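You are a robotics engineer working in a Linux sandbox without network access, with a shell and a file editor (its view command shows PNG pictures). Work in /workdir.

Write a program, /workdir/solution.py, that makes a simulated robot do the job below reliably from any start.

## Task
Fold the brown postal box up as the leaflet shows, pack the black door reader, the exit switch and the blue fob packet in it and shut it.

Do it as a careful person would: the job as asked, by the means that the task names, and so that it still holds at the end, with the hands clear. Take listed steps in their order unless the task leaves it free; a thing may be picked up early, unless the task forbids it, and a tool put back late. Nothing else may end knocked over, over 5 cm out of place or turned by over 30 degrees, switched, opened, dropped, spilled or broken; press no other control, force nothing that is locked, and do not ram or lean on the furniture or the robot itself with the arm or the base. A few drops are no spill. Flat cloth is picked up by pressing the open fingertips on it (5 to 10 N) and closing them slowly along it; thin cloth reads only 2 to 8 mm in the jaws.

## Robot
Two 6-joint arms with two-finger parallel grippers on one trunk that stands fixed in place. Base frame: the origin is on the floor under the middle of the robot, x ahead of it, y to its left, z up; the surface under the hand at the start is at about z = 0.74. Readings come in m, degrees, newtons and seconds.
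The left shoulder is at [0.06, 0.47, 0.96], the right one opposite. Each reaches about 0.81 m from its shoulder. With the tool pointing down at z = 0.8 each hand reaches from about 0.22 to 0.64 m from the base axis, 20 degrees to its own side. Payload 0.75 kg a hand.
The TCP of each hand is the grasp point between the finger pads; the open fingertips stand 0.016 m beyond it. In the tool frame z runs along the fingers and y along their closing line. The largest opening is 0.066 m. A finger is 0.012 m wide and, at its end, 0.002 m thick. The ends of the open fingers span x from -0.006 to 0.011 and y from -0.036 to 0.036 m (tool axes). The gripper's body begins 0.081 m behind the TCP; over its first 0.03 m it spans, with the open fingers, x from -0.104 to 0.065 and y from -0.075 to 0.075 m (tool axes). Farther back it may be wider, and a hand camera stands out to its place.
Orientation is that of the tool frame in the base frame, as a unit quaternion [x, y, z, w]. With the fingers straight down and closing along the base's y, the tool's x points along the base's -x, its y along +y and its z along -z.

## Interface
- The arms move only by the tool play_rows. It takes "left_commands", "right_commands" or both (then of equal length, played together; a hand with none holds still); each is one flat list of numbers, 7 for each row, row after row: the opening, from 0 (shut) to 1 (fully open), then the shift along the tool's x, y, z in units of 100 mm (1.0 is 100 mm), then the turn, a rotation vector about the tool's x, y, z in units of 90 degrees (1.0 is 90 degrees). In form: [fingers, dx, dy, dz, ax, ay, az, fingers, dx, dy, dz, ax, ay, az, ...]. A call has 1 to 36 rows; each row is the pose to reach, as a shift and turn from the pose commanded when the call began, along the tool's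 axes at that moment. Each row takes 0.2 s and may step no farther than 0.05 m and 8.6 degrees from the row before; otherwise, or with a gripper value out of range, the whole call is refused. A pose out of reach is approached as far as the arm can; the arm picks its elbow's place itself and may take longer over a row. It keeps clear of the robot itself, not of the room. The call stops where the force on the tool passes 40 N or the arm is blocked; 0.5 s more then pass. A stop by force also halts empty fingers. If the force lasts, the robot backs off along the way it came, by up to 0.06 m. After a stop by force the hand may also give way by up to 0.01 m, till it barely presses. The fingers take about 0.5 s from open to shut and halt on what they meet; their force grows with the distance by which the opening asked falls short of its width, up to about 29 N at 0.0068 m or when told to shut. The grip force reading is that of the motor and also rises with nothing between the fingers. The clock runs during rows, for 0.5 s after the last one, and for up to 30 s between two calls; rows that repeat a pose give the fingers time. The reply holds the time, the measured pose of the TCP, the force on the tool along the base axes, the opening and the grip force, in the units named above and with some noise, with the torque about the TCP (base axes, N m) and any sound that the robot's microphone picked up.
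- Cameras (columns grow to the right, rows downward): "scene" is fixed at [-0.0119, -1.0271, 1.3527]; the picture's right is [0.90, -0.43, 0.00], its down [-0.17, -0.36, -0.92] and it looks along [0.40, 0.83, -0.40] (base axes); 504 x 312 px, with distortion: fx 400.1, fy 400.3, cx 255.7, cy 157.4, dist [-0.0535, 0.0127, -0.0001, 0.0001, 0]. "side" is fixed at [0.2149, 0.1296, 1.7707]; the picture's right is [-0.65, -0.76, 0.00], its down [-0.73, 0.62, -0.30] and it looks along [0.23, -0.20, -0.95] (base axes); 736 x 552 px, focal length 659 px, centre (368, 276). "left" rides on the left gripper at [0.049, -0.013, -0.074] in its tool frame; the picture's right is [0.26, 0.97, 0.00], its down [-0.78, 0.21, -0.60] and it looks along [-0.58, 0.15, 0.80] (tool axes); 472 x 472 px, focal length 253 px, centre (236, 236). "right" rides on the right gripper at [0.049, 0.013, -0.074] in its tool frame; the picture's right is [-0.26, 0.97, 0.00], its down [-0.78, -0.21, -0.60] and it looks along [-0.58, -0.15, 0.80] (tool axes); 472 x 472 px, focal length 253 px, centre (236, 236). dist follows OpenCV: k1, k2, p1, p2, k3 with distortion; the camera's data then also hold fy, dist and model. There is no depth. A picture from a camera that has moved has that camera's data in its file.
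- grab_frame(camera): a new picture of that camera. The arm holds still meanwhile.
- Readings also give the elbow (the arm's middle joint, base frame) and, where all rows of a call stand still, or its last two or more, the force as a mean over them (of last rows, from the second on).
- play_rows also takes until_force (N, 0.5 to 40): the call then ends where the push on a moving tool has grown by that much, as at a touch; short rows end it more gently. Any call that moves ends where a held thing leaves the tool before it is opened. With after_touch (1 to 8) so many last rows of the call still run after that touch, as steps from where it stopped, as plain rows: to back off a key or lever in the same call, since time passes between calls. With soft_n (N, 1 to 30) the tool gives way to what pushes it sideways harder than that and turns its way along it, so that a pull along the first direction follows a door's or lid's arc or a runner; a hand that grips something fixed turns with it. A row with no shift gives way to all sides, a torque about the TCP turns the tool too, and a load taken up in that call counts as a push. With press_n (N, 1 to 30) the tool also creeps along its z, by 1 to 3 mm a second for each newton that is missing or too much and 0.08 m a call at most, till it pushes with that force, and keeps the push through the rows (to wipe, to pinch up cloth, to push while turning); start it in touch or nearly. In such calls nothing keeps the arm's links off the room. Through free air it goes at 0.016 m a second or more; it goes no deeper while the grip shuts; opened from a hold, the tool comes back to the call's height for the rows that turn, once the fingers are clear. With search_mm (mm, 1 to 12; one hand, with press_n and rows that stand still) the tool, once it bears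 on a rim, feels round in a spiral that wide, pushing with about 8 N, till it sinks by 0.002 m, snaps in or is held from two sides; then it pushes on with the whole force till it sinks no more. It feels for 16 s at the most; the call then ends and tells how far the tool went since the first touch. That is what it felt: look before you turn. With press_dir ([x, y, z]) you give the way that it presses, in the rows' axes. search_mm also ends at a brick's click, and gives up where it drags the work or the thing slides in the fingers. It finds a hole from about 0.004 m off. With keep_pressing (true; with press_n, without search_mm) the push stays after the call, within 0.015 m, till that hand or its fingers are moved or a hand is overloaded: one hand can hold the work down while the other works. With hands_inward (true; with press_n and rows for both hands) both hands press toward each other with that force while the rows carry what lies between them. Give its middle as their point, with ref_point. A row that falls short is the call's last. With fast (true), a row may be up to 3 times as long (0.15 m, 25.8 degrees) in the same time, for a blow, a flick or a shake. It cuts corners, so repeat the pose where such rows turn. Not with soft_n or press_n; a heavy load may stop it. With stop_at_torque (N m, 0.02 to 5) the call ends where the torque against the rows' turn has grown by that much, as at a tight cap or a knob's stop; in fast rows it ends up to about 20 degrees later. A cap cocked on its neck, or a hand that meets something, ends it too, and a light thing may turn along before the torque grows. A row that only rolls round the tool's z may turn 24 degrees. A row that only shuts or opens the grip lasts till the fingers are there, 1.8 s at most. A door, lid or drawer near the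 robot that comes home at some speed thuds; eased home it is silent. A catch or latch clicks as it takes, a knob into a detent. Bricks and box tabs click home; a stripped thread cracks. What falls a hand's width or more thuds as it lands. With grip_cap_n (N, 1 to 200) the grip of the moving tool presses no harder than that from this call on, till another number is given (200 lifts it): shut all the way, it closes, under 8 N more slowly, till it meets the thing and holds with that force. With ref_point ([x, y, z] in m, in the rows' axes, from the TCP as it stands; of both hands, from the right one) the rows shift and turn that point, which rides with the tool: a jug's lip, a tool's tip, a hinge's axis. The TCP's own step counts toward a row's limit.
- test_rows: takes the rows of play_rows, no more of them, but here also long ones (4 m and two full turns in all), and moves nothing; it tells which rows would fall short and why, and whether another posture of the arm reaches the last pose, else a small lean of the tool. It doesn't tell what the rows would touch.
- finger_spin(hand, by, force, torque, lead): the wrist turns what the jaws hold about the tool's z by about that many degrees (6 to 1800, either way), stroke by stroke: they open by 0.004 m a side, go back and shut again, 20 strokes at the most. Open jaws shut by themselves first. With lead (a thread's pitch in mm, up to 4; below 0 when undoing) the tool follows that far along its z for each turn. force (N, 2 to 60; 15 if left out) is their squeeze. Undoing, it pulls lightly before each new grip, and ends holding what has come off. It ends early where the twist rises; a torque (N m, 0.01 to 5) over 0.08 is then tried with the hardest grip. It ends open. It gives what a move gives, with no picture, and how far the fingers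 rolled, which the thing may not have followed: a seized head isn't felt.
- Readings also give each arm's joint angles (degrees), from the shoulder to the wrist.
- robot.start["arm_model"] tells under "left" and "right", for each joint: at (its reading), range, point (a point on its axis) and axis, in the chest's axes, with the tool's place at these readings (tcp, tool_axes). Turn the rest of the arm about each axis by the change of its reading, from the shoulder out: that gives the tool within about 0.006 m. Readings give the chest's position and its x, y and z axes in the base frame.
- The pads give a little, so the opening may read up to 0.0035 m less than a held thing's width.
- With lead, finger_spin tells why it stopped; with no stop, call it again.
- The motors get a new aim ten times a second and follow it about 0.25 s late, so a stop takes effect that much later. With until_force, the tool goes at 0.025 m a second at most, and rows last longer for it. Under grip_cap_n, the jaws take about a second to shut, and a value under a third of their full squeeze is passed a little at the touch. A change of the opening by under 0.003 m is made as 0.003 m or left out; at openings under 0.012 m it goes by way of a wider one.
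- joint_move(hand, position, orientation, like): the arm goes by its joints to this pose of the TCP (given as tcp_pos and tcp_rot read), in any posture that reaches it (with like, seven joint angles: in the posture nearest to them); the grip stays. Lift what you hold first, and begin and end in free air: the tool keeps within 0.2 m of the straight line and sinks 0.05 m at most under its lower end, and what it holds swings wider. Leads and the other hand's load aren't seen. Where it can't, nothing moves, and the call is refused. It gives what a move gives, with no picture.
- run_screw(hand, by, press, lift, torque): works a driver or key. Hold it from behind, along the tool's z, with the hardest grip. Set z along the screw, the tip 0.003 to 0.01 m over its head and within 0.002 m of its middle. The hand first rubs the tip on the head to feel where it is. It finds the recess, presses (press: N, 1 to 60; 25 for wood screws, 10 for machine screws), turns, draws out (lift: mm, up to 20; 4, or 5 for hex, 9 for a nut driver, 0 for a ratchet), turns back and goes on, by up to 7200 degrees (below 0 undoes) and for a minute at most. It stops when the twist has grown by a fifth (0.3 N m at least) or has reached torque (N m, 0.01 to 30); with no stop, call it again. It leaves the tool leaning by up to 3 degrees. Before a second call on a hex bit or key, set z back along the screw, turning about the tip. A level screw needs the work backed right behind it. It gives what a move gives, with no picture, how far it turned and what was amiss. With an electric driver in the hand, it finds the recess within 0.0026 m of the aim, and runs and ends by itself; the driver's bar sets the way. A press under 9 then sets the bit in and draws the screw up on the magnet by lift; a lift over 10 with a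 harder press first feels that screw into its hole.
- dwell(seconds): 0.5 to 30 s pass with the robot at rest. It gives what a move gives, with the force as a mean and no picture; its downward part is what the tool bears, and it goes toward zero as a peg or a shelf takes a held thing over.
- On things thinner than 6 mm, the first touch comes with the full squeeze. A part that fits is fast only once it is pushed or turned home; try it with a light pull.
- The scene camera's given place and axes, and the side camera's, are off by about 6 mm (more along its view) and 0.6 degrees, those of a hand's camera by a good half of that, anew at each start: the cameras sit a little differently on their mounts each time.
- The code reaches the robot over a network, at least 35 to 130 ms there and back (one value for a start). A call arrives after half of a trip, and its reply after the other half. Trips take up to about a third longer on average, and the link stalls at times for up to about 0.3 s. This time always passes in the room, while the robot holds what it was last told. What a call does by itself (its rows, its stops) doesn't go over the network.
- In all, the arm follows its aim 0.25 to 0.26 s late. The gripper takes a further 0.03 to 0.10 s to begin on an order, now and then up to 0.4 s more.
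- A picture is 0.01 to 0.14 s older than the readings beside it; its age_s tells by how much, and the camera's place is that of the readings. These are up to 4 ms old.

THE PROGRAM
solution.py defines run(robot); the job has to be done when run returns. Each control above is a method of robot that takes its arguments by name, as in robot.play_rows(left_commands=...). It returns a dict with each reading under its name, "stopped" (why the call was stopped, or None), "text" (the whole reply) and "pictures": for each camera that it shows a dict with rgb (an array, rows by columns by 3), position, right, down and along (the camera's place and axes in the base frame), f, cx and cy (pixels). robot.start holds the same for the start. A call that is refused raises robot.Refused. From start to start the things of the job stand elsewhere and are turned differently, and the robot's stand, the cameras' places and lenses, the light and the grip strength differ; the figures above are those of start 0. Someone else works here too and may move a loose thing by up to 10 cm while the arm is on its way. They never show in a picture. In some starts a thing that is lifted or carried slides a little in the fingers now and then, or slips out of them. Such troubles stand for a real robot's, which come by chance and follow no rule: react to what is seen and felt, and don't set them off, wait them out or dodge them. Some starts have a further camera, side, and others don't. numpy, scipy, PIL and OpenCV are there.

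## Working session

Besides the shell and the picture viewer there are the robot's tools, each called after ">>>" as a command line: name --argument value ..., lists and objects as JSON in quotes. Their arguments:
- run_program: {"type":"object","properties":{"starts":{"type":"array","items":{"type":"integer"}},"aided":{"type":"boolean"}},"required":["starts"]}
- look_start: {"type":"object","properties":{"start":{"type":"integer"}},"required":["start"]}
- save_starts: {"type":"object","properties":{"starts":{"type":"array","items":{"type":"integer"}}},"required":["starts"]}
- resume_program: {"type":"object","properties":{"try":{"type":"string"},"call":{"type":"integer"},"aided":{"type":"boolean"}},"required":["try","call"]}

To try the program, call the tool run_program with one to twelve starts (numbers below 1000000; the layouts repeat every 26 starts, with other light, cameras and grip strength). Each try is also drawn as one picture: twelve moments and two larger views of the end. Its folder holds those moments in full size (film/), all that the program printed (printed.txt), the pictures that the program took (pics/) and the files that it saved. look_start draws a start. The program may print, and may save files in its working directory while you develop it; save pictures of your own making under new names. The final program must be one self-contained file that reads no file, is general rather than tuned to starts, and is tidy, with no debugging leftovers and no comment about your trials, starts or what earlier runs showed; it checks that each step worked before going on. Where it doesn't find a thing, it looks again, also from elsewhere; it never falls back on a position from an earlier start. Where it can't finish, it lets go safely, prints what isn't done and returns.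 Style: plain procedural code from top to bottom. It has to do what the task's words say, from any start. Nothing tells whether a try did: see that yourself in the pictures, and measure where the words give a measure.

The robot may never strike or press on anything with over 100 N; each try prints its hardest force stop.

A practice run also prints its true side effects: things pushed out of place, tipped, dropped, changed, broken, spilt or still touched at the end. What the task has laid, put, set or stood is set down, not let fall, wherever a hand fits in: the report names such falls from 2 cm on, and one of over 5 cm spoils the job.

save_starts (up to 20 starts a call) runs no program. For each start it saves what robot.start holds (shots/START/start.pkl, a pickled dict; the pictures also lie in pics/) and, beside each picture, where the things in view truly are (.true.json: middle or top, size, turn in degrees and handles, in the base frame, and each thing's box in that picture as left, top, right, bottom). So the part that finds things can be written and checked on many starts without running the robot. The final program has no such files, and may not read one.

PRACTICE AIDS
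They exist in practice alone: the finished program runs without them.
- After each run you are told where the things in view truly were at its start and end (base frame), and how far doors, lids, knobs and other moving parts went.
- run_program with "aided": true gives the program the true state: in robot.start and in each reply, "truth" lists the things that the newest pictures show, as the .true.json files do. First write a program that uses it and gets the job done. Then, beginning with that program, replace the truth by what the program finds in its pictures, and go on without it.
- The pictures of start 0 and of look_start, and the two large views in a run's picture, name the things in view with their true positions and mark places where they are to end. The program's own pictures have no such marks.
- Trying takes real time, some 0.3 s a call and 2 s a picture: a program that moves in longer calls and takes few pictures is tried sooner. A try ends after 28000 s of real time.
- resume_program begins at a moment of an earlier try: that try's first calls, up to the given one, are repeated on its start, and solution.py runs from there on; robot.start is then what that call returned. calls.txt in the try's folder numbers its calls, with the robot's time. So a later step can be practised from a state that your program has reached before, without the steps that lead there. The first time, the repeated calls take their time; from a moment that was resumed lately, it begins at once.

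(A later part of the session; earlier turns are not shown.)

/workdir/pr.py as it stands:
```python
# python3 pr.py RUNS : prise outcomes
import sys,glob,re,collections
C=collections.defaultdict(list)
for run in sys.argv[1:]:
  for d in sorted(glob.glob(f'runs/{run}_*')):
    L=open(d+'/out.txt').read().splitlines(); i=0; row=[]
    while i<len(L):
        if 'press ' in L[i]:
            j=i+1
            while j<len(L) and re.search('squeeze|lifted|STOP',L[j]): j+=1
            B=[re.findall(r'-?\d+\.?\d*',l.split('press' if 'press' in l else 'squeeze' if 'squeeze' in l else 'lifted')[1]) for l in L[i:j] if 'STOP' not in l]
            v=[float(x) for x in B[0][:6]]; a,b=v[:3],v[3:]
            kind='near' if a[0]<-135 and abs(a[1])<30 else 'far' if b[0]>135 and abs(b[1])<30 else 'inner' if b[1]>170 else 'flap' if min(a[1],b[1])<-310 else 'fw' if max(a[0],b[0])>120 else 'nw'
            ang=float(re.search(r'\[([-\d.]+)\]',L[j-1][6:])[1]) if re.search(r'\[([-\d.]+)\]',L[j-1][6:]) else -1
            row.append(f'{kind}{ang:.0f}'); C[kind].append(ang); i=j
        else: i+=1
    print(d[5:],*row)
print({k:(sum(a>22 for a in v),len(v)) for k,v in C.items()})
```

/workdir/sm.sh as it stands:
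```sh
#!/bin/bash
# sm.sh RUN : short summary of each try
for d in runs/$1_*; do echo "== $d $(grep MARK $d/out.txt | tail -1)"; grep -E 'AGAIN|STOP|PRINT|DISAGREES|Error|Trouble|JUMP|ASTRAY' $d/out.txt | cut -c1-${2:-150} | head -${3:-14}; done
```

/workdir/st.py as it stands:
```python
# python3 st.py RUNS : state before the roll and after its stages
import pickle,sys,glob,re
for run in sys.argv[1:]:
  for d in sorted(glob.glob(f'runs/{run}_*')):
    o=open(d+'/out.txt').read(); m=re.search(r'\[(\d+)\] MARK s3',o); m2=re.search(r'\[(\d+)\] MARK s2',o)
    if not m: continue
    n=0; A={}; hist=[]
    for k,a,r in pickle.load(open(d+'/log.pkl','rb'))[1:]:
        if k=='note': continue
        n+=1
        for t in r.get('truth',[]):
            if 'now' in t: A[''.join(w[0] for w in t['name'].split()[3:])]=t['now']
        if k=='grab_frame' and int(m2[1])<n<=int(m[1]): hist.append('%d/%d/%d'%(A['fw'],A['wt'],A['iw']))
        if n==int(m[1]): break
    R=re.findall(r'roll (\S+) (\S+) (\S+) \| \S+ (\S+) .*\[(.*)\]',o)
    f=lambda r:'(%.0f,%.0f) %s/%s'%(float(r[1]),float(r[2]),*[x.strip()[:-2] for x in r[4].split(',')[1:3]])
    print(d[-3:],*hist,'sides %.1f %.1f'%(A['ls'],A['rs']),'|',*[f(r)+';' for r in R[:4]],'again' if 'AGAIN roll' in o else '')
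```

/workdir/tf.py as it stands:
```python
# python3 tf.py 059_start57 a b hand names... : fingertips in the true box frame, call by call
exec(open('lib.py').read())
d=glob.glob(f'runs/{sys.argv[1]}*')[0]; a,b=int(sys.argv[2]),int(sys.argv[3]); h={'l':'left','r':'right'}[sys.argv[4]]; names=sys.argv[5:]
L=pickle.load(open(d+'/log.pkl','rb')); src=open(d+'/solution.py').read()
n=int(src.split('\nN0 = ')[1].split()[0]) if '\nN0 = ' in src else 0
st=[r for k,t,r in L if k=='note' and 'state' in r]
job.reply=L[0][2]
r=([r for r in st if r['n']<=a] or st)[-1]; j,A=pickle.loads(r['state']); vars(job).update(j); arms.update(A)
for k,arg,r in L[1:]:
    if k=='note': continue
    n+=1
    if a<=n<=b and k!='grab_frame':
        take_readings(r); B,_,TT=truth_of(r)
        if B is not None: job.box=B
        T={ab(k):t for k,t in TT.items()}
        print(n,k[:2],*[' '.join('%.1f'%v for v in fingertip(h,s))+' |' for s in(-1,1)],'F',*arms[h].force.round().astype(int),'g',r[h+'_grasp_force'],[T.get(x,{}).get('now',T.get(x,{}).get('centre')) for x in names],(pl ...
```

```bash
cd /workdir; ./sm.sh 071 140 10; python3 pr.py 071; python3 st.py 071
```

```text
== runs/071_start156 [539] MARK s10 t=1090
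== runs/071_start157 [559] MARK s10 t=1123
== runs/071_start158 [524] MARK s9 t=1080
[91] STOP stopped in row 8 (left hand): the force on the tool passed its limit at 44 N (the readings are from after the 
[550] STOP stopped in row 1 (left hand): the force on the tool passed its limit at 40 N (the readings are from after the 
[564] AGAIN shut the box
[596] see l [386  83   7] err [-4.  22.3 -3.5] l=3(42) lf=88(75) fw=100(95) q 167 0.66 DISAGREES 
[603] AGAIN shut the box
[637] AGAIN shut the box
[667] see l [382 133  13] err [-10.3  13.4  -8.5] l=12(42) lf=88(75) fw=100(91) nw=94(90) q 143 0.59 DISAGREES 
[674] AGAIN shut the box
    else: let_go(); raise Trouble(name)
<run_path>.Trouble: shut the box
== runs/071_start159 [636] MARK s10 t=1262
[471] JUMP door reader [ 522. -401.  757.] [ 494. -392.  757.] -91.0 0
[475] AGAIN pack the door reader
[488] AGAIN pack the door reader
[566] AGAIN pack the fob packet
== runs/071_start160 [523] MARK s10 t=1062
[437] JUMP exit switch [ 364. -391.  757.] [ 403. -391.  757.] -109.0 0
== runs/071_start161 [514] MARK s10 t=1057
== runs/071_start162 [559] MARK s10 t=1154
== runs/071_start163 [571] MARK s9 t=1133
[424] AGAIN raise the lid's wings and flap
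[584] JUMP box [372.  52. 741.] [390.  96. 741.] -161.0 0
[584] JUMP door reader [376.  11. 752.] [406.  50. 752.] -165.0 0
[584] JUMP exit switch [402.  77. 752.] [413. 124. 752.] -75.0 0
[584] JUMP fob packet [341.  78. 751.] [352. 111. 751.] -72.0 0
[585] JUMP door reader [406.  50. 752.] [432.  63. 752.] -152.0 0
[604] see l [396  89 -12] err [-27.7   4.3 -45.2] l=30 lf=88(76) q 16 0.10 DISAGREES 
[607] see l [485 -28  22] err [  61.3 -112.8  -10.6] l=28 lf=88(76) q 266 0.57 DISAGREES 
[610] see l [416 116 -57] err [ -0.4  19.2 -92.4] l=24(8) lf=88(76) q 253 0.47 DISAGREES 
[610] PRINT the box is not to be seen
== runs/071_start164 [600] MARK s10 t=1183
[376] AGAIN raise the lid's wings and flap
[464] AGAIN pack the door reader
== runs/071_start165 [507] MARK s10 t=1029
== runs/071_start166 [599] MARK s10 t=1183
[514] JUMP exit switch [ 452. -298.  757.] [ 511. -317.  757.] -98.0 0
== runs/071_start167 [568] MARK s10 t=1187
071_start156 near36 far35 inner42 fw33 nw37 flap0 flap36
071_start157 near36 far35 inner44 fw35 nw37 flap0 flap36
071_start158 near35 far2 far37 inner37 fw34 nw36 flap34
071_start159 near0 near0 near36 far34 inner41 fw37 nw0 nw36 flap34
071_start160 near35 far34 inner40 fw35 nw36 flap35
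071_start161 near35 far35 inner40 fw35 nw35 flap35
071_start162 near0 near33 far34 inner40 fw35 nw34 flap36
071_start163 near0 near0 near36 far35 inner47 fw36 nw36 flap35
071_start164 near35 far33 inner41 fw35 nw36 flap34
071_start165 near36 far35 inner38 fw36 nw36 flap35
071_start166 near0 near35 far35 inner39 fw35 nw0 nw0 nw37 flap0 flap36
071_start167 near0 near0 near35 far35 inner38 fw35 nw36 flap34
{'near': (12, 20), 'far': (12, 13), 'inner': (12, 12), 'fw': (12, 12), 'nw': (12, 15), 'flap': (12, 15)}
156 0/0/21 47/43/17 sides 85.9 88.0 | (60,41) 85/37; (46,24) 95/38; (62,14) 91/69; (74,15) 73/107; 
157 0/0/22 47/46/17 sides 85.7 89.2 | (58,40) 89/36; (46,22) 95/42; (63,15) 76/89; (72,14) 71/108; 
158 0/0/18 49/42/15 sides 85.7 90.5 | (60,40) 94/33; (47,25) 97/35; (63,14) 86/76; (74,14) 72/108; 
159 0/0/20 47/45/16 sides 88.5 87.1 | (60,39) 93/34; (46,21) 97/38; (65,12) 75/91; (74,13) 71/108; 
160 0/0/19 49/41/16 sides 86.3 88.8 | (58,42) 86/35; (46,22) 95/38; (64,13) 78/86; (74,14) 71/108; 
161 0/0/19 48/44/16 sides 86.0 86.9 | (58,41) 87/33; (47,25) 94/37; (62,16) 95/63; (68,17) 77/91; 
162 0/0/18 49/46/16 sides 84.0 88.0 | (60,40) 91/34; (48,23) 96/39; (74,14) 70/110; (74,14) 72/107; 
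163 0/-1/23 50/37/19 sides 86.5 90.0 | (59,43) 79/41; (47,25) 89/43; (74,16) 70/109; (74,16) 72/108; 
164 0/0/20 49/43/16 sides 83.5 84.6 | (57,39) 91/35; (46,22) 97/39; (72,14) 69/110; (72,13) 73/107; 
165 0/0/15 50/44/15 sides 85.5 87.6 | (59,42) 85/34; (47,22) 96/37; (64,14) 79/85; (74,14) 72/107; 
166 0/0/19 48/45/15 sides 86.2 88.8 | (60,40) 90/34; (48,23) 96/37; (74,15) 69/110; (74,15) 74/106; 
167 0/0/17 46/45/15 sides 85.6 89.5 | (59,40) 93/33; (45,23) 96/36; (66,14) 75/92; (74,14) 74/105; 
```

```bash
cd /workdir && awk '/MARK s9/,/AGAIN/' runs/071_start158/out.txt | cut -c1-175; echo; awk '/MARK s9/,/AGAIN/' runs/071_start163/out.txt | cut -c1-175 | head -22; echo;  awk '/MARK s9/,/MARK s10/' runs/071_start160/out.txt | cut -c1-175
```

```text
[524] MARK s9 t=1080
[528] see l [376  66   0] err [ 0.1 -0.2 -0.2] q 293 0.99  
[535]    over 38.0 -21.4 93.9 | 38.0 -21.4 93.9 | F -1 -2 3 g 23.8 [90.5, 54.0, 90.9, 97.0, 71.8] 1 -1 1  
[541]    tuck -34.6 20.0 85.5 | -34.3 84.7 73.7 | F -2 2 1 g 0.0 [90.4, 70.9, 90.9, None, 71.8] 1 -1 1  
[542]    tuck -33.9 10.1 76.5 | -33.4 75.1 64.8 | F -2 6 3 g 0.8 [88.7, 76.2, 90.9, None, 86.1] 1 -1 1  
[543]    tuck -33.3 9.0 76.1 | -32.9 73.9 64.4 | F -5 10 13 g 1.2 [88.0, 76.9, 90.9, None, 86.8] 1 -1 1  
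[544]    tuck -32.4 6.5 75.5 | -32.0 71.2 62.8 | F -6 7 20 g 0.2 [85.9, 79.1, 90.9, None, 88.5] 2 -1 1  
[550] STOP stopped in row 1 (left hand): the force on the tool passed its limit at 40 N (the readings are from after the 
[554]    pressed -31.2 13.3 73.8 | -30.6 79.2 70.3 | F 0 1 20 g 1.5 [86.2, 79.8, 90.9, None, 75.5] 3 5 1  
[560] see l [379  71   0] err [ 1.7 22.3  3.3] l=7(46) lf=88(72) q 178 0.75  
[563] see l [379  71   0] err [ 0.   0.8 -0.2] l=47(46) lf=59(72) q 328 1.00  
[564] AGAIN shut the box

[571] MARK s9 t=1133
[575] see l [378  57   0] err [ 0.9  1.4 -0.3] q 292 1.00  
[584] JUMP box [372.  52. 741.] [390.  96. 741.] -161.0 0
[584] JUMP door reader [376.  11. 752.] [406.  50. 752.] -165.0 0
[584] JUMP exit switch [402.  77. 752.] [413. 124. 752.] -75.0 0
[584] JUMP fob packet [341.  78. 751.] [352. 111. 751.] -72.0 0
[584]    over 41.2 -25.4 97.6 | 41.2 -25.4 97.6 | F 0 -4 2 g 24.4 [90.5, 12.6, 91.0, 97.0, None] 16 43 1  
[585] JUMP door reader [406.  50. 752.] [432.  63. 752.] -152.0 0
[592]    tuck -30.9 21.7 87.2 | -30.7 86.7 75.4 | F -1 2 1 g 0.1 [65.9, 10.7, 91.0, None, None] 22 61 1  
[593]    tuck -32.2 6.9 77.5 | -32.0 71.8 65.9 | F -2 3 1 g 0.0 [66.2, 10.7, 91.0, None, None] 22 61 1  
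[594]    tuck -32.0 4.7 72.7 | -31.8 69.7 61.1 | F -1 2 0 g 0.0 [66.2, 10.7, 91.0, None, None] 22 61 1  
[595]    tuck -31.3 4.4 67.0 | -31.1 69.3 54.8 | F 1 0 1 g 0.0 [66.3, 10.7, 91.0, None, None] 22 61 1  
[598]    pressed -28.8 32.5 45.9 | -29.2 98.5 47.5 | F -2 0 2 g 0.0 [65.8, 10.7, 91.0, None, None] 23 61 1  
[604] see l [396  89 -12] err [-27.7   4.3 -45.2] l=30 lf=88(76) q 16 0.10 DISAGREES 
[607] see l [485 -28  22] err [  61.3 -112.8  -10.6] l=28 lf=88(76) q 266 0.57 DISAGREES 
[610] see l [416 116 -57] err [ -0.4  19.2 -92.4] l=24(8) lf=88(76) q 253 0.47 DISAGREES 
[610] PRINT the box is not to be seen
[616] AGAIN shut the box

[493] MARK s9 t=990
[497] see l [378  57   0] err [-2.   0.5  0. ] nw=98(91) q 303 1.00  
[503]    over 37.2 -19.6 99.9 | 37.2 -19.6 99.9 | F -1 -1 3 g 25.5 [90.5, 51.3, None, 93.4, 72.7] 2 0 1  
[510]    tuck -36.2 18.4 87.6 | -35.7 83.1 75.2 | F -2 3 2 g 0.0 [90.3, 69.4, 91.0, None, 74.1] 2 0 1  
[511]    tuck -35.9 7.1 79.5 | -35.7 71.9 67.3 | F -2 5 2 g 0.8 [89.1, 73.0, 91.0, None, 92.8] 2 0 1  
[512]    tuck -35.4 6.0 73.8 | -35.4 70.8 61.6 | F -2 7 3 g 0.6 [89.3, 75.9, 91.0, None, 95.7] 2 0 1  
[513]    tuck -35.7 4.3 68.2 | -35.4 68.9 55.3 | F 1 1 3 g 0.9 [89.4, 79.0, 91.0, None, 100.5] 2 0 1  
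[516]    pressed -36.4 26.5 47.7 | -36.0 92.4 48.1 | F 1 0 1 g 0.0 [89.4, 92.3, 91.0, None, 87.8] 2 7 1  
[522] see l [378  64  -1] err [-0.5  0.3 -0.1] l=86(92) nw=98(91) q 256 1.00  
[523] MARK s10 t=1062
```

```bash
cd /workdir && python3 tf.py 071_start163 576 584 l fw bw l | cut -c1-150; python3 tf.py 071_start163 580 584 r fw bw l | cut -c1-150; python3 tf.py 071_start160 498 503 l fw bw l | cut -c1-150;  awk '/AGAIN shut/,0' runs/071_start158/out.txt | grep -v JUMP | cut -c1-150 | head -32
```

```text
576 pl -56.6 77.3 59.4 | -56.6 77.3 59.4 | F 0 0 0 g 25.9 [89.4, 40.1, None] [377.  56.   0.] 
577 pl -52.7 82.2 61.6 | -52.7 82.2 61.6 | F 2 -2 -1 g 25.1 [89.4, 40.1, None] [377.  56.   0.] 
578 pl -56.7 89.2 39.4 | -56.7 89.2 39.4 | F 0 0 0 g 26.0 [89.4, 40.1, None] [377.  56.   0.] 
579 pl -62.3 94.1 27.4 | -62.3 94.1 27.4 | F 0 0 1 g 26.0 [89.4, 40.1, None] [377.  56.   0.] 
580 pl -68.5 100.1 17.8 | -68.5 100.1 17.8 | F 0 -1 1 g 25.6 [89.4, 40.1, None] [377.  56.   0.] 
581 pl -71.1 103.2 12.4 | -71.1 103.2 12.4 | F 0 0 1 g 25.6 [89.4, 40.1, None] [377.  56.   0.] 
582 pl -71.7 104.1 11.4 | -71.7 104.1 11.4 | F 1 -1 1 g 25.5 [97.2, None, -0.2] [377.  55.   0.] 
583 pl -71.8 103.9 11.3 | -71.8 103.9 11.3 | F 0 -1 0 g 25.7 [97.2, 40.1, -0.2] [377.  56.   0.] 
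584 pl -63.8 87.7 10.1 | -63.8 87.7 10.1 | F -1 1 1 g 26.2 [97.0, 90.5, 12.6] [394.  99.  20.] 
580 pl -60.6 -418.6 217.7 | -60.4 -352.6 219.2 | F 2 0 0 g 0.0 [89.4, 40.1, None] [377.  56.   0.] 
581 pl -60.7 -418.7 217.7 | -60.5 -352.7 219.2 | F 1 1 -1 g 0.1 [89.4, 40.1, None] [377.  56.   0.] 
582 pl 33.7 -264.1 136.3 | 33.7 -264.1 136.3 | F 1 0 1 g 24.3 [97.2, None, -0.2] [377.  55.   0.] 
583 pl 31.7 -236.8 111.2 | 31.7 -236.8 111.2 | F -3 -2 1 g 24.9 [97.2, 40.1, -0.2] [377.  56.   0.] 
584 pl 0.5 -72.3 97.6 | 0.5 -72.3 97.6 | F 0 -4 2 g 24.4 [97.0, 90.5, 12.6] [394.  99.  20.] 
498 pl -55.9 78.0 58.8 | -55.9 78.0 58.8 | F 1 0 2 g 24.6 [89.4, 40.8, None] [380.  57.   0.] 
499 pl -55.4 79.9 60.6 | -55.4 79.9 60.6 | F 2 -1 -2 g 24.8 [89.4, 40.8, None] [380.  57.   0.] 
500 pl -57.2 82.7 49.0 | -57.2 82.7 49.0 | F 1 0 13 g 24.7 [89.4, 40.8, None] [380.  57.   0.] 
501 pl -57.2 82.8 49.0 | -57.2 82.8 49.0 | F 0 0 13 g 24.4 [93.4, None, 0.8] [380.  56.   0.] 
502 pl -57.2 82.8 49.0 | -57.2 82.8 49.0 | F 0 0 13 g 24.0 [93.4, None, 0.8] [380.  56.   0.] 
503 pl -57.2 82.7 49.0 | -57.2 82.7 49.0 | F 0 0 14 g 24.1 [89.4, 90.5, 51.3] [380.  56.   0.] 
[564] AGAIN shut the box
[568] see l [379  71   0] err [ 0.1  0.5 -0.1] lf=59(72) q 320 1.00  
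[576]    over 53.7 -18.1 139.8 | 53.7 -18.1 139.8 | F -6 -12 24 g 22.9 [None, 59.2, 88.9, 96.3, 72.3] 9 6 1  
[584]    tuck -30.4 18.5 89.1 | -30.3 83.1 76.7 | F -2 4 3 g 0.1 [67.1, 57.8, 90.8, None, 128.0] 7 8 1  
[585]    tuck -32.9 3.5 82.6 | -32.4 68.2 69.9 | F -1 4 1 g 0.0 [65.5, 43.7, 90.8, None, 102.1] 6 10 1  
[586]    tuck -32.2 0.7 75.8 | -31.7 65.5 62.9 | F -3 3 3 g 0.0 [65.5, 44.3, 90.8, None, 119.2] 6 10 1  
[587]    tuck -31.7 0.4 71.4 | -31.1 65.1 58.1 | F -2 0 4 g 0.1 [65.5, 45.6, 90.8, None, 127.0] 6 11 1  
[590]    pressed -33.1 28.8 46.7 | -32.8 94.8 47.6 | F -1 0 1 g 0.1 [64.3, 42.4, None, 94.6, None] 7 12 1  
[596] see l [386  83   7] err [-4.  22.3 -3.5] l=3(42) lf=88(75) fw=100(95) q 167 0.66 DISAGREES 
[599] see l [386  83   7] err [-1.3 22.8  3.2] l=1(42) lf=88(75) fw=100(95) q 403 0.77  
[602] see l [386  83   7] err [ 0.1  0.2 -0. ] l=44(42) lf=61(75) fw=100(95) q 271 1.00  
[603] AGAIN shut the box
[607] see l [386  83   7] err [ 0.2  0.3 -0.1] lf=61(75) fw=100(95) q 252 1.00  
[613]    over 54.4 -22.9 134.8 | 54.4 -22.9 134.8 | F -3 -11 23 g 25.4 [None, 59.5, None, 94.5, 75.3] 9 6 1  
[621]    tuck -33.9 18.2 87.9 | -33.5 82.8 75.6 | F -2 2 1 g 0.0 [57.7, 47.6, 89.0, 92.6, None] 6 22 1  
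[622]    tuck -35.2 3.8 80.8 | -34.2 68.4 68.4 | F -1 2 0 g 0.0 [57.0, 43.0, 89.0, 92.6, None] 6 25 1  
[623]    tuck -33.2 1.3 74.9 | -32.3 65.8 62.1 | F 0 2 1 g 0.1 [57.0, 42.7, 89.0, 92.6, None] 6 25 1  
[624]    tuck -34.7 1.7 68.6 | -34.0 66.2 55.8 | F 0 0 1 g 0.0 [57.0, 42.7, 89.0, 92.6, None] 6 26 1  
[627]    pressed -32.3 29.0 48.6 | -31.8 95.0 49.3 | F 0 1 4 g 0.5 [56.2, 42.7, None, 92.6, None] 6 26 1  
[633] see l [388 110  13] err [-6.6 21.9 -3.6] l=3(43) lf=88(75) fw=100(93) nw=94(89) q 180 0.77  
[636] see l [388 111  13] err [ 0.2  0.5 -0.1] l=47(43) lf=54(75) fw=100(93) nw=94(89) q 236 0.99  
[637] AGAIN shut the box
[641] see l [388 110  13] err [ 0.2  0.2 -0.1] l=47(43) lf=54(75) fw=100(93) nw=94(89) q 236 0.99  
[647]    over 50.8 -21.3 137.6 | 50.8 -21.3 137.6 | F -2 -10 20 g 25.9 [None, 59.4, 88.8, 92.2, 75.3] 8 6 1  
[655]    tuck -32.7 17.8 88.1 | -32.4 82.7 75.6 | F -2 3 1 g 0.0 [56.2, 47.2, 89.6, 91.4, None] 4 25 1  
[656]    tuck -33.8 4.4 81.7 | -32.9 69.1 69.0 | F -2 2 0 g 0.0 [56.2, 42.5, 89.6, 91.4, None] 3 29 2  
[657]    tuck -33.5 3.1 74.6 | -32.7 67.9 62.1 | F -3 2 1 g 0.0 [56.3, 42.4, 89.6, 91.4, None] 3 30 1  
[658]    tuck -33.7 2.7 69.4 | -33.4 67.4 56.2 | F 1 0 1 g 0.0 [56.3, 42.4, 89.6, 91.4, None] 3 30 1  
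[661]    pressed -31.8 29.5 47.7 | -31.5 95.5 48.6 | F 0 0 2 g 0.2 [54.6, 42.4, None, 91.3, None] 3 30 1  
[667] see l [382 133  13] err [-10.3  13.4  -8.5] l=12(42) lf=88(75) fw=100(91) nw=94(90) q 143 0.59 DISAGREES 
[670] see l [384 141  18] err [-5.3 22.   3.1] l=1(42) lf=88(75) fw=100(91) nw=94(90) q 403 0.84  
[673] see l [384 141  18] err [0.2 0.3 0.1] l=47(42) lf=53(75) fw=100(91) nw=94(90) q 241 0.98  
```

```bash
cd /workdir && grep -h -B1 'MARK s10' runs/06[45]*/out.txt runs/071*/out.txt | grep -o ' l=[0-9]*([0-9]*)' | tr -d '\n'; echo; for s in 159 163 167; do awk '/MARK s0/,/MARK s1/' runs/071_start$s/out.txt | grep -E 'press|squeeze|lifted' | cut -c1-110 | head -11; echo; done; for s in 156 166; do awk '/MARK s4/,/MARK bent/' runs/071_start$s/out.txt | grep -E 'press|squeeze|lifted' | cut -c1-110 | awk '/press/{if(b ~ /g 0.[0-9] \[[0-9]\.[0-9]\][^\n]*\n$/ && b ~ /lifted/) printf "%s", b; b=""} {b=b $0 "\n"}'; done
```

```text
 l=90(95) l=90(94) l=91(94) l=90(95) l=90(92) l=90(92) l=90(95) l=90(95) l=87(92) l=95(92) l=90(92) l=87(90) l=89(91) l=89(90) l=90(92) l=88(92) l=87(91) l=95(92) l=94(93) l=89(94) l=90(92) l=86(92) l=95(91) l=86(92) l=90(94) l=86(91) l=88(92) l=90(94)
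[73]    #press -143.4 -0.1 -0.9 | -78.1 0.9 2.0 | F 0 0 26 g 0.1 [0.0] 0 0 1  
[74]    #squeeze -140.3 0.1 -0.9 | -80.6 0.7 2.0 | F -2 0 25 g 11.6 [-0.0] -2 0 1  
[75]    #lifted 14 -140.3 0.1 -0.5 | -80.6 0.7 2.2 | F -7 3 32 g 10.9 [0.2] -2 0 1  
[76]    #lifted 13 -140.1 0.3 4.7 | -80.6 0.9 2.4 | F -8 4 22 g 11.0 [6.4] -2 0 1  
[77]    #lifted 17 -139.0 0.1 9.7 | -80.3 0.8 2.1 | F -9 5 26 g 12.2 [12.5] -2 0 1  
[78]    #lifted 20 -113.4 0.3 8.4 | -82.5 1.2 2.2 | F 2 -4 14 g 0.0 [0.0] -4 1 1  
[100]    #press -144.2 2.7 -0.7 | -78.3 3.1 2.3 | F 0 1 25 g 0.1 [0.1] 0 -1 1  
[101]    #squeeze -139.6 2.5 -0.8 | -79.9 3.1 2.1 | F -2 2 30 g 11.0 [0.0] -1 -1 1  
[102]    #lifted 14 -139.4 2.8 -0.5 | -79.7 3.3 2.1 | F -5 1 26 g 10.7 [0.4] -1 -1 1  
[103]    #lifted 16 -139.1 2.6 4.6 | -79.5 3.2 2.4 | F -7 2 24 g 9.3 [6.3] -1 -1 1  
[104]    #lifted 20 -138.3 2.9 9.9 | -79.6 3.5 2.3 | F -8 1 24 g 11.2 [12.5] -1 -1 1  

[72]    #press -144.6 0.3 -0.6 | -78.9 1.0 2.5 | F 0 0 28 g 0.0 [0.0] 0 0 2  
[73]    #squeeze -141.4 0.4 -0.5 | -82.7 0.9 2.3 | F -3 2 30 g 10.1 [-0.0] -3 0 1  
[74]    #lifted 14 -141.3 0.4 -0.5 | -82.9 0.8 2.2 | F -4 -1 26 g 10.3 [0.1] -3 0 1  
[75]    #lifted 16 -141.2 0.6 4.9 | -82.8 1.0 2.3 | F -8 4 26 g 9.7 [6.5] -3 0 1  
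[76]    #lifted 19 -140.2 0.6 10.1 | -82.7 1.1 2.7 | F -7 1 23 g 9.8 [12.0] -3 0 1  
[77]    #lifted 23 -120.3 0.4 10.2 | -83.4 1.1 2.7 | F -2 -4 20 g 0.0 [0.1] -3 0 1  
[96]    #press -142.3 -0.7 -0.5 | -76.4 0.1 2.8 | F 0 -1 24 g 0.1 [0.1] 1 -2 2  
[97]    #squeeze -140.8 -0.6 -0.4 | -82.5 -0.1 2.4 | F -3 0 25 g 9.9 [0.1] -2 -2 1  
[98]    #lifted 17 -140.7 -0.6 -0.2 | -82.5 -0.1 2.4 | F -7 2 26 g 9.9 [0.3] -2 -2 1  
[99]    #lifted 19 -140.5 -0.5 5.0 | -82.5 -0.1 2.6 | F -7 0 24 g 9.8 [6.4] -2 -2 1  
[100]    #lifted 23 -139.9 -0.3 10.0 | -82.6 0.1 2.5 | F -7 2 27 g 10.0 [12.0] -2 -2 1  

[72]    #press -144.6 -0.4 -0.4 | -78.8 -0.3 2.8 | F 0 4 27 g 0.0 [0.0] 0 0 2  
[73]    #squeeze -140.4 -0.5 -0.4 | -80.7 -0.4 2.6 | F -4 4 30 g 9.8 [-0.0] -2 0 1  
[74]    #lifted 14 -140.4 -0.6 -0.2 | -80.6 -0.4 2.7 | F -7 6 27 g 10.2 [0.1] -2 0 1  
[75]    #lifted 16 -140.0 -0.8 4.9 | -80.6 -0.6 2.8 | F -10 4 28 g 9.5 [6.2] -2 0 1  
[76]    #lifted 17 -139.2 -0.7 9.8 | -80.6 -0.5 2.7 | F -10 2 24 g 10.2 [12.0] -1 0 1  
[77]    #lifted 21 -124.6 -1.1 11.8 | -80.8 -0.3 3.2 | F -3 -2 22 g 0.1 [0.1] -1 0 1  
[99]    #press -142.9 0.7 -0.5 | -77.1 1.7 2.7 | F 1 0 26 g 0.1 [0.1] -1 -1 1  
[100]    #squeeze -140.7 0.7 -0.3 | -78.9 1.5 2.7 | F -2 2 31 g 10.3 [0.1] -3 -1 1  
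[101]    #lifted 13 -140.6 0.8 -0.1 | -78.8 1.6 2.7 | F -8 -1 21 g 10.2 [0.4] -3 -1 1  
[102]    #lifted 19 -140.5 0.8 5.2 | -78.7 1.6 2.9 | F -7 2 29 g 10.1 [6.6] -3 -1 1  
[103]    #lifted 19 -131.6 0.3 8.9 | -78.7 1.4 2.9 | F -5 1 22 g 0.1 [0.0] -3 -1 1  

[298]    #press 2.4 -325.6 0.5 | 1.4 -260.4 3.8 | F 1 0 21 g 0.1 [0.2] 2 0 2  
[299]    #squeeze 2.6 -324.9 0.5 | 1.9 -265.8 3.3 | F -1 -2 24 g 12.7 [0.1] 2 -3 2  
[300]    #lifted 17 2.6 -324.9 0.5 | 1.9 -265.8 3.3 | F -2 -4 23 g 11.5 [0.1] 2 -3 2  
[301]    #lifted 21 2.5 -324.7 4.3 | 1.8 -265.9 3.2 | F -1 -6 24 g 11.4 [5.8] 2 -3 2  
[302]    #lifted 25 0.5 -301.5 5.6 | -0.4 -268.6 3.0 | F 4 2 20 g 0.8 [0.4] 1 -5 2  
[301]    #press -66.4 -225.7 2.9 | -132.2 -225.7 -1.0 | F -2 -4 24 g 0.1 [0.1] 0 1 2  
[302]    #squeeze -66.5 -225.7 2.9 | -131.4 -225.7 -0.9 | F -2 -4 25 g 9.4 [0.1] 0 1 2  
[303]    #lifted 17 -66.5 -225.7 2.9 | -131.3 -225.7 -0.9 | F -4 -1 27 g 9.8 [0.1] 0 1 2  
[304]    #lifted 19 -66.7 -225.4 3.1 | -114.7 -224.9 3.3 | F -2 0 21 g 0.0 [0.1] 0 1 2  
[314]    #press -64.9 -223.5 2.9 | -130.7 -223.4 -0.7 | F -3 -6 26 g 0.0 [0.1] 1 2 2  
[315]    #squeeze -64.9 -223.5 2.9 | -130.1 -223.5 -0.6 | F -3 -6 26 g 10.0 [0.1] 1 2 2  
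[316]    #lifted 16 -64.8 -223.4 2.9 | -130.0 -223.4 -0.5 | F -8 -8 27 g 9.6 [0.1] 1 2 2  
[317]    #lifted 18 -65.2 -223.6 3.1 | -111.9 -223.1 3.5 | F -2 1 21 g 0.1 [0.1] 1 2 2  
[354]    #press 0.7 -324.3 0.4 | -0.0 -258.8 3.5 | F -1 1 24 g 0.0 [0.1] 0 1 2  
[355]    #squeeze 1.1 -324.1 0.3 | 0.7 -262.4 3.1 | F -3 -4 28 g 9.4 [0.2] 1 -1 2  
[356]    #lifted 15 1.1 -324.0 0.5 | 0.7 -262.2 3.1 | F -4 -8 23 g 9.4 [0.6] 1 -1 2  
[357]    #lifted 19 0.9 -323.5 4.5 | 0.4 -262.1 3.0 | F -3 -7 26 g 9.7 [6.6] 1 -1 2  
[358]    #lifted 22 0.9 -315.2 7.6 | 0.3 -262.0 3.1 | F 0 -4 25 g 0.1 [0.4] 1 -1 2  
```

```bash
cd /workdir; ls; wc -l src/*.py
```

```text
__pycache__
aid.py
all.py
an1.py
an2.py
an3.py
an4.py
an5.py
an6.py
an7.py
an8.py
base.py
build.sh
cal.py
clear.py
clear2.py
cr.py
cv.py
dev.py
drag.py
dry.py
e1.py
e10.py
e11.py
e12.py
e13.py
e14.py
e15.py
e16.py
e17.py
e18.py
e19.py
e2.py
e20.py
e21.py
e22.py
e23.py
e24.py
e25.py
e26.py
e27.py
e28.py
e29.py
e3.py
e30.py
e31.py
e32.py
e33.py
e4.py
e5.py
e6.py
e7.py
e8.py
e9.py
ed.py
eg.py
en.sh
ev.py
final.py
fit0.py
go.sh
goods.pkl
kin0.py
layouts.pkl
lib.py
mkx.py
mv0.py
old
pics
pr.py
roll2.py
runs
shots
sm.sh
solution.py
span.py
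src
srch.py
st.py
start0
tf.py
tr.py
tx.py
vis.py
vw.py
x1.py
x2.py
x3.py
   82 src/a_base.py
   49 src/b_arm.py
  159 src/c_move.py
  145 src/d_see.py
  110 src/dev.py
   49 src/e_box.py
  155 src/f_find.py
  410 src/g_moves.py
  352 src/h_steps.py
   10 src/i_run.py
 1521 total
```

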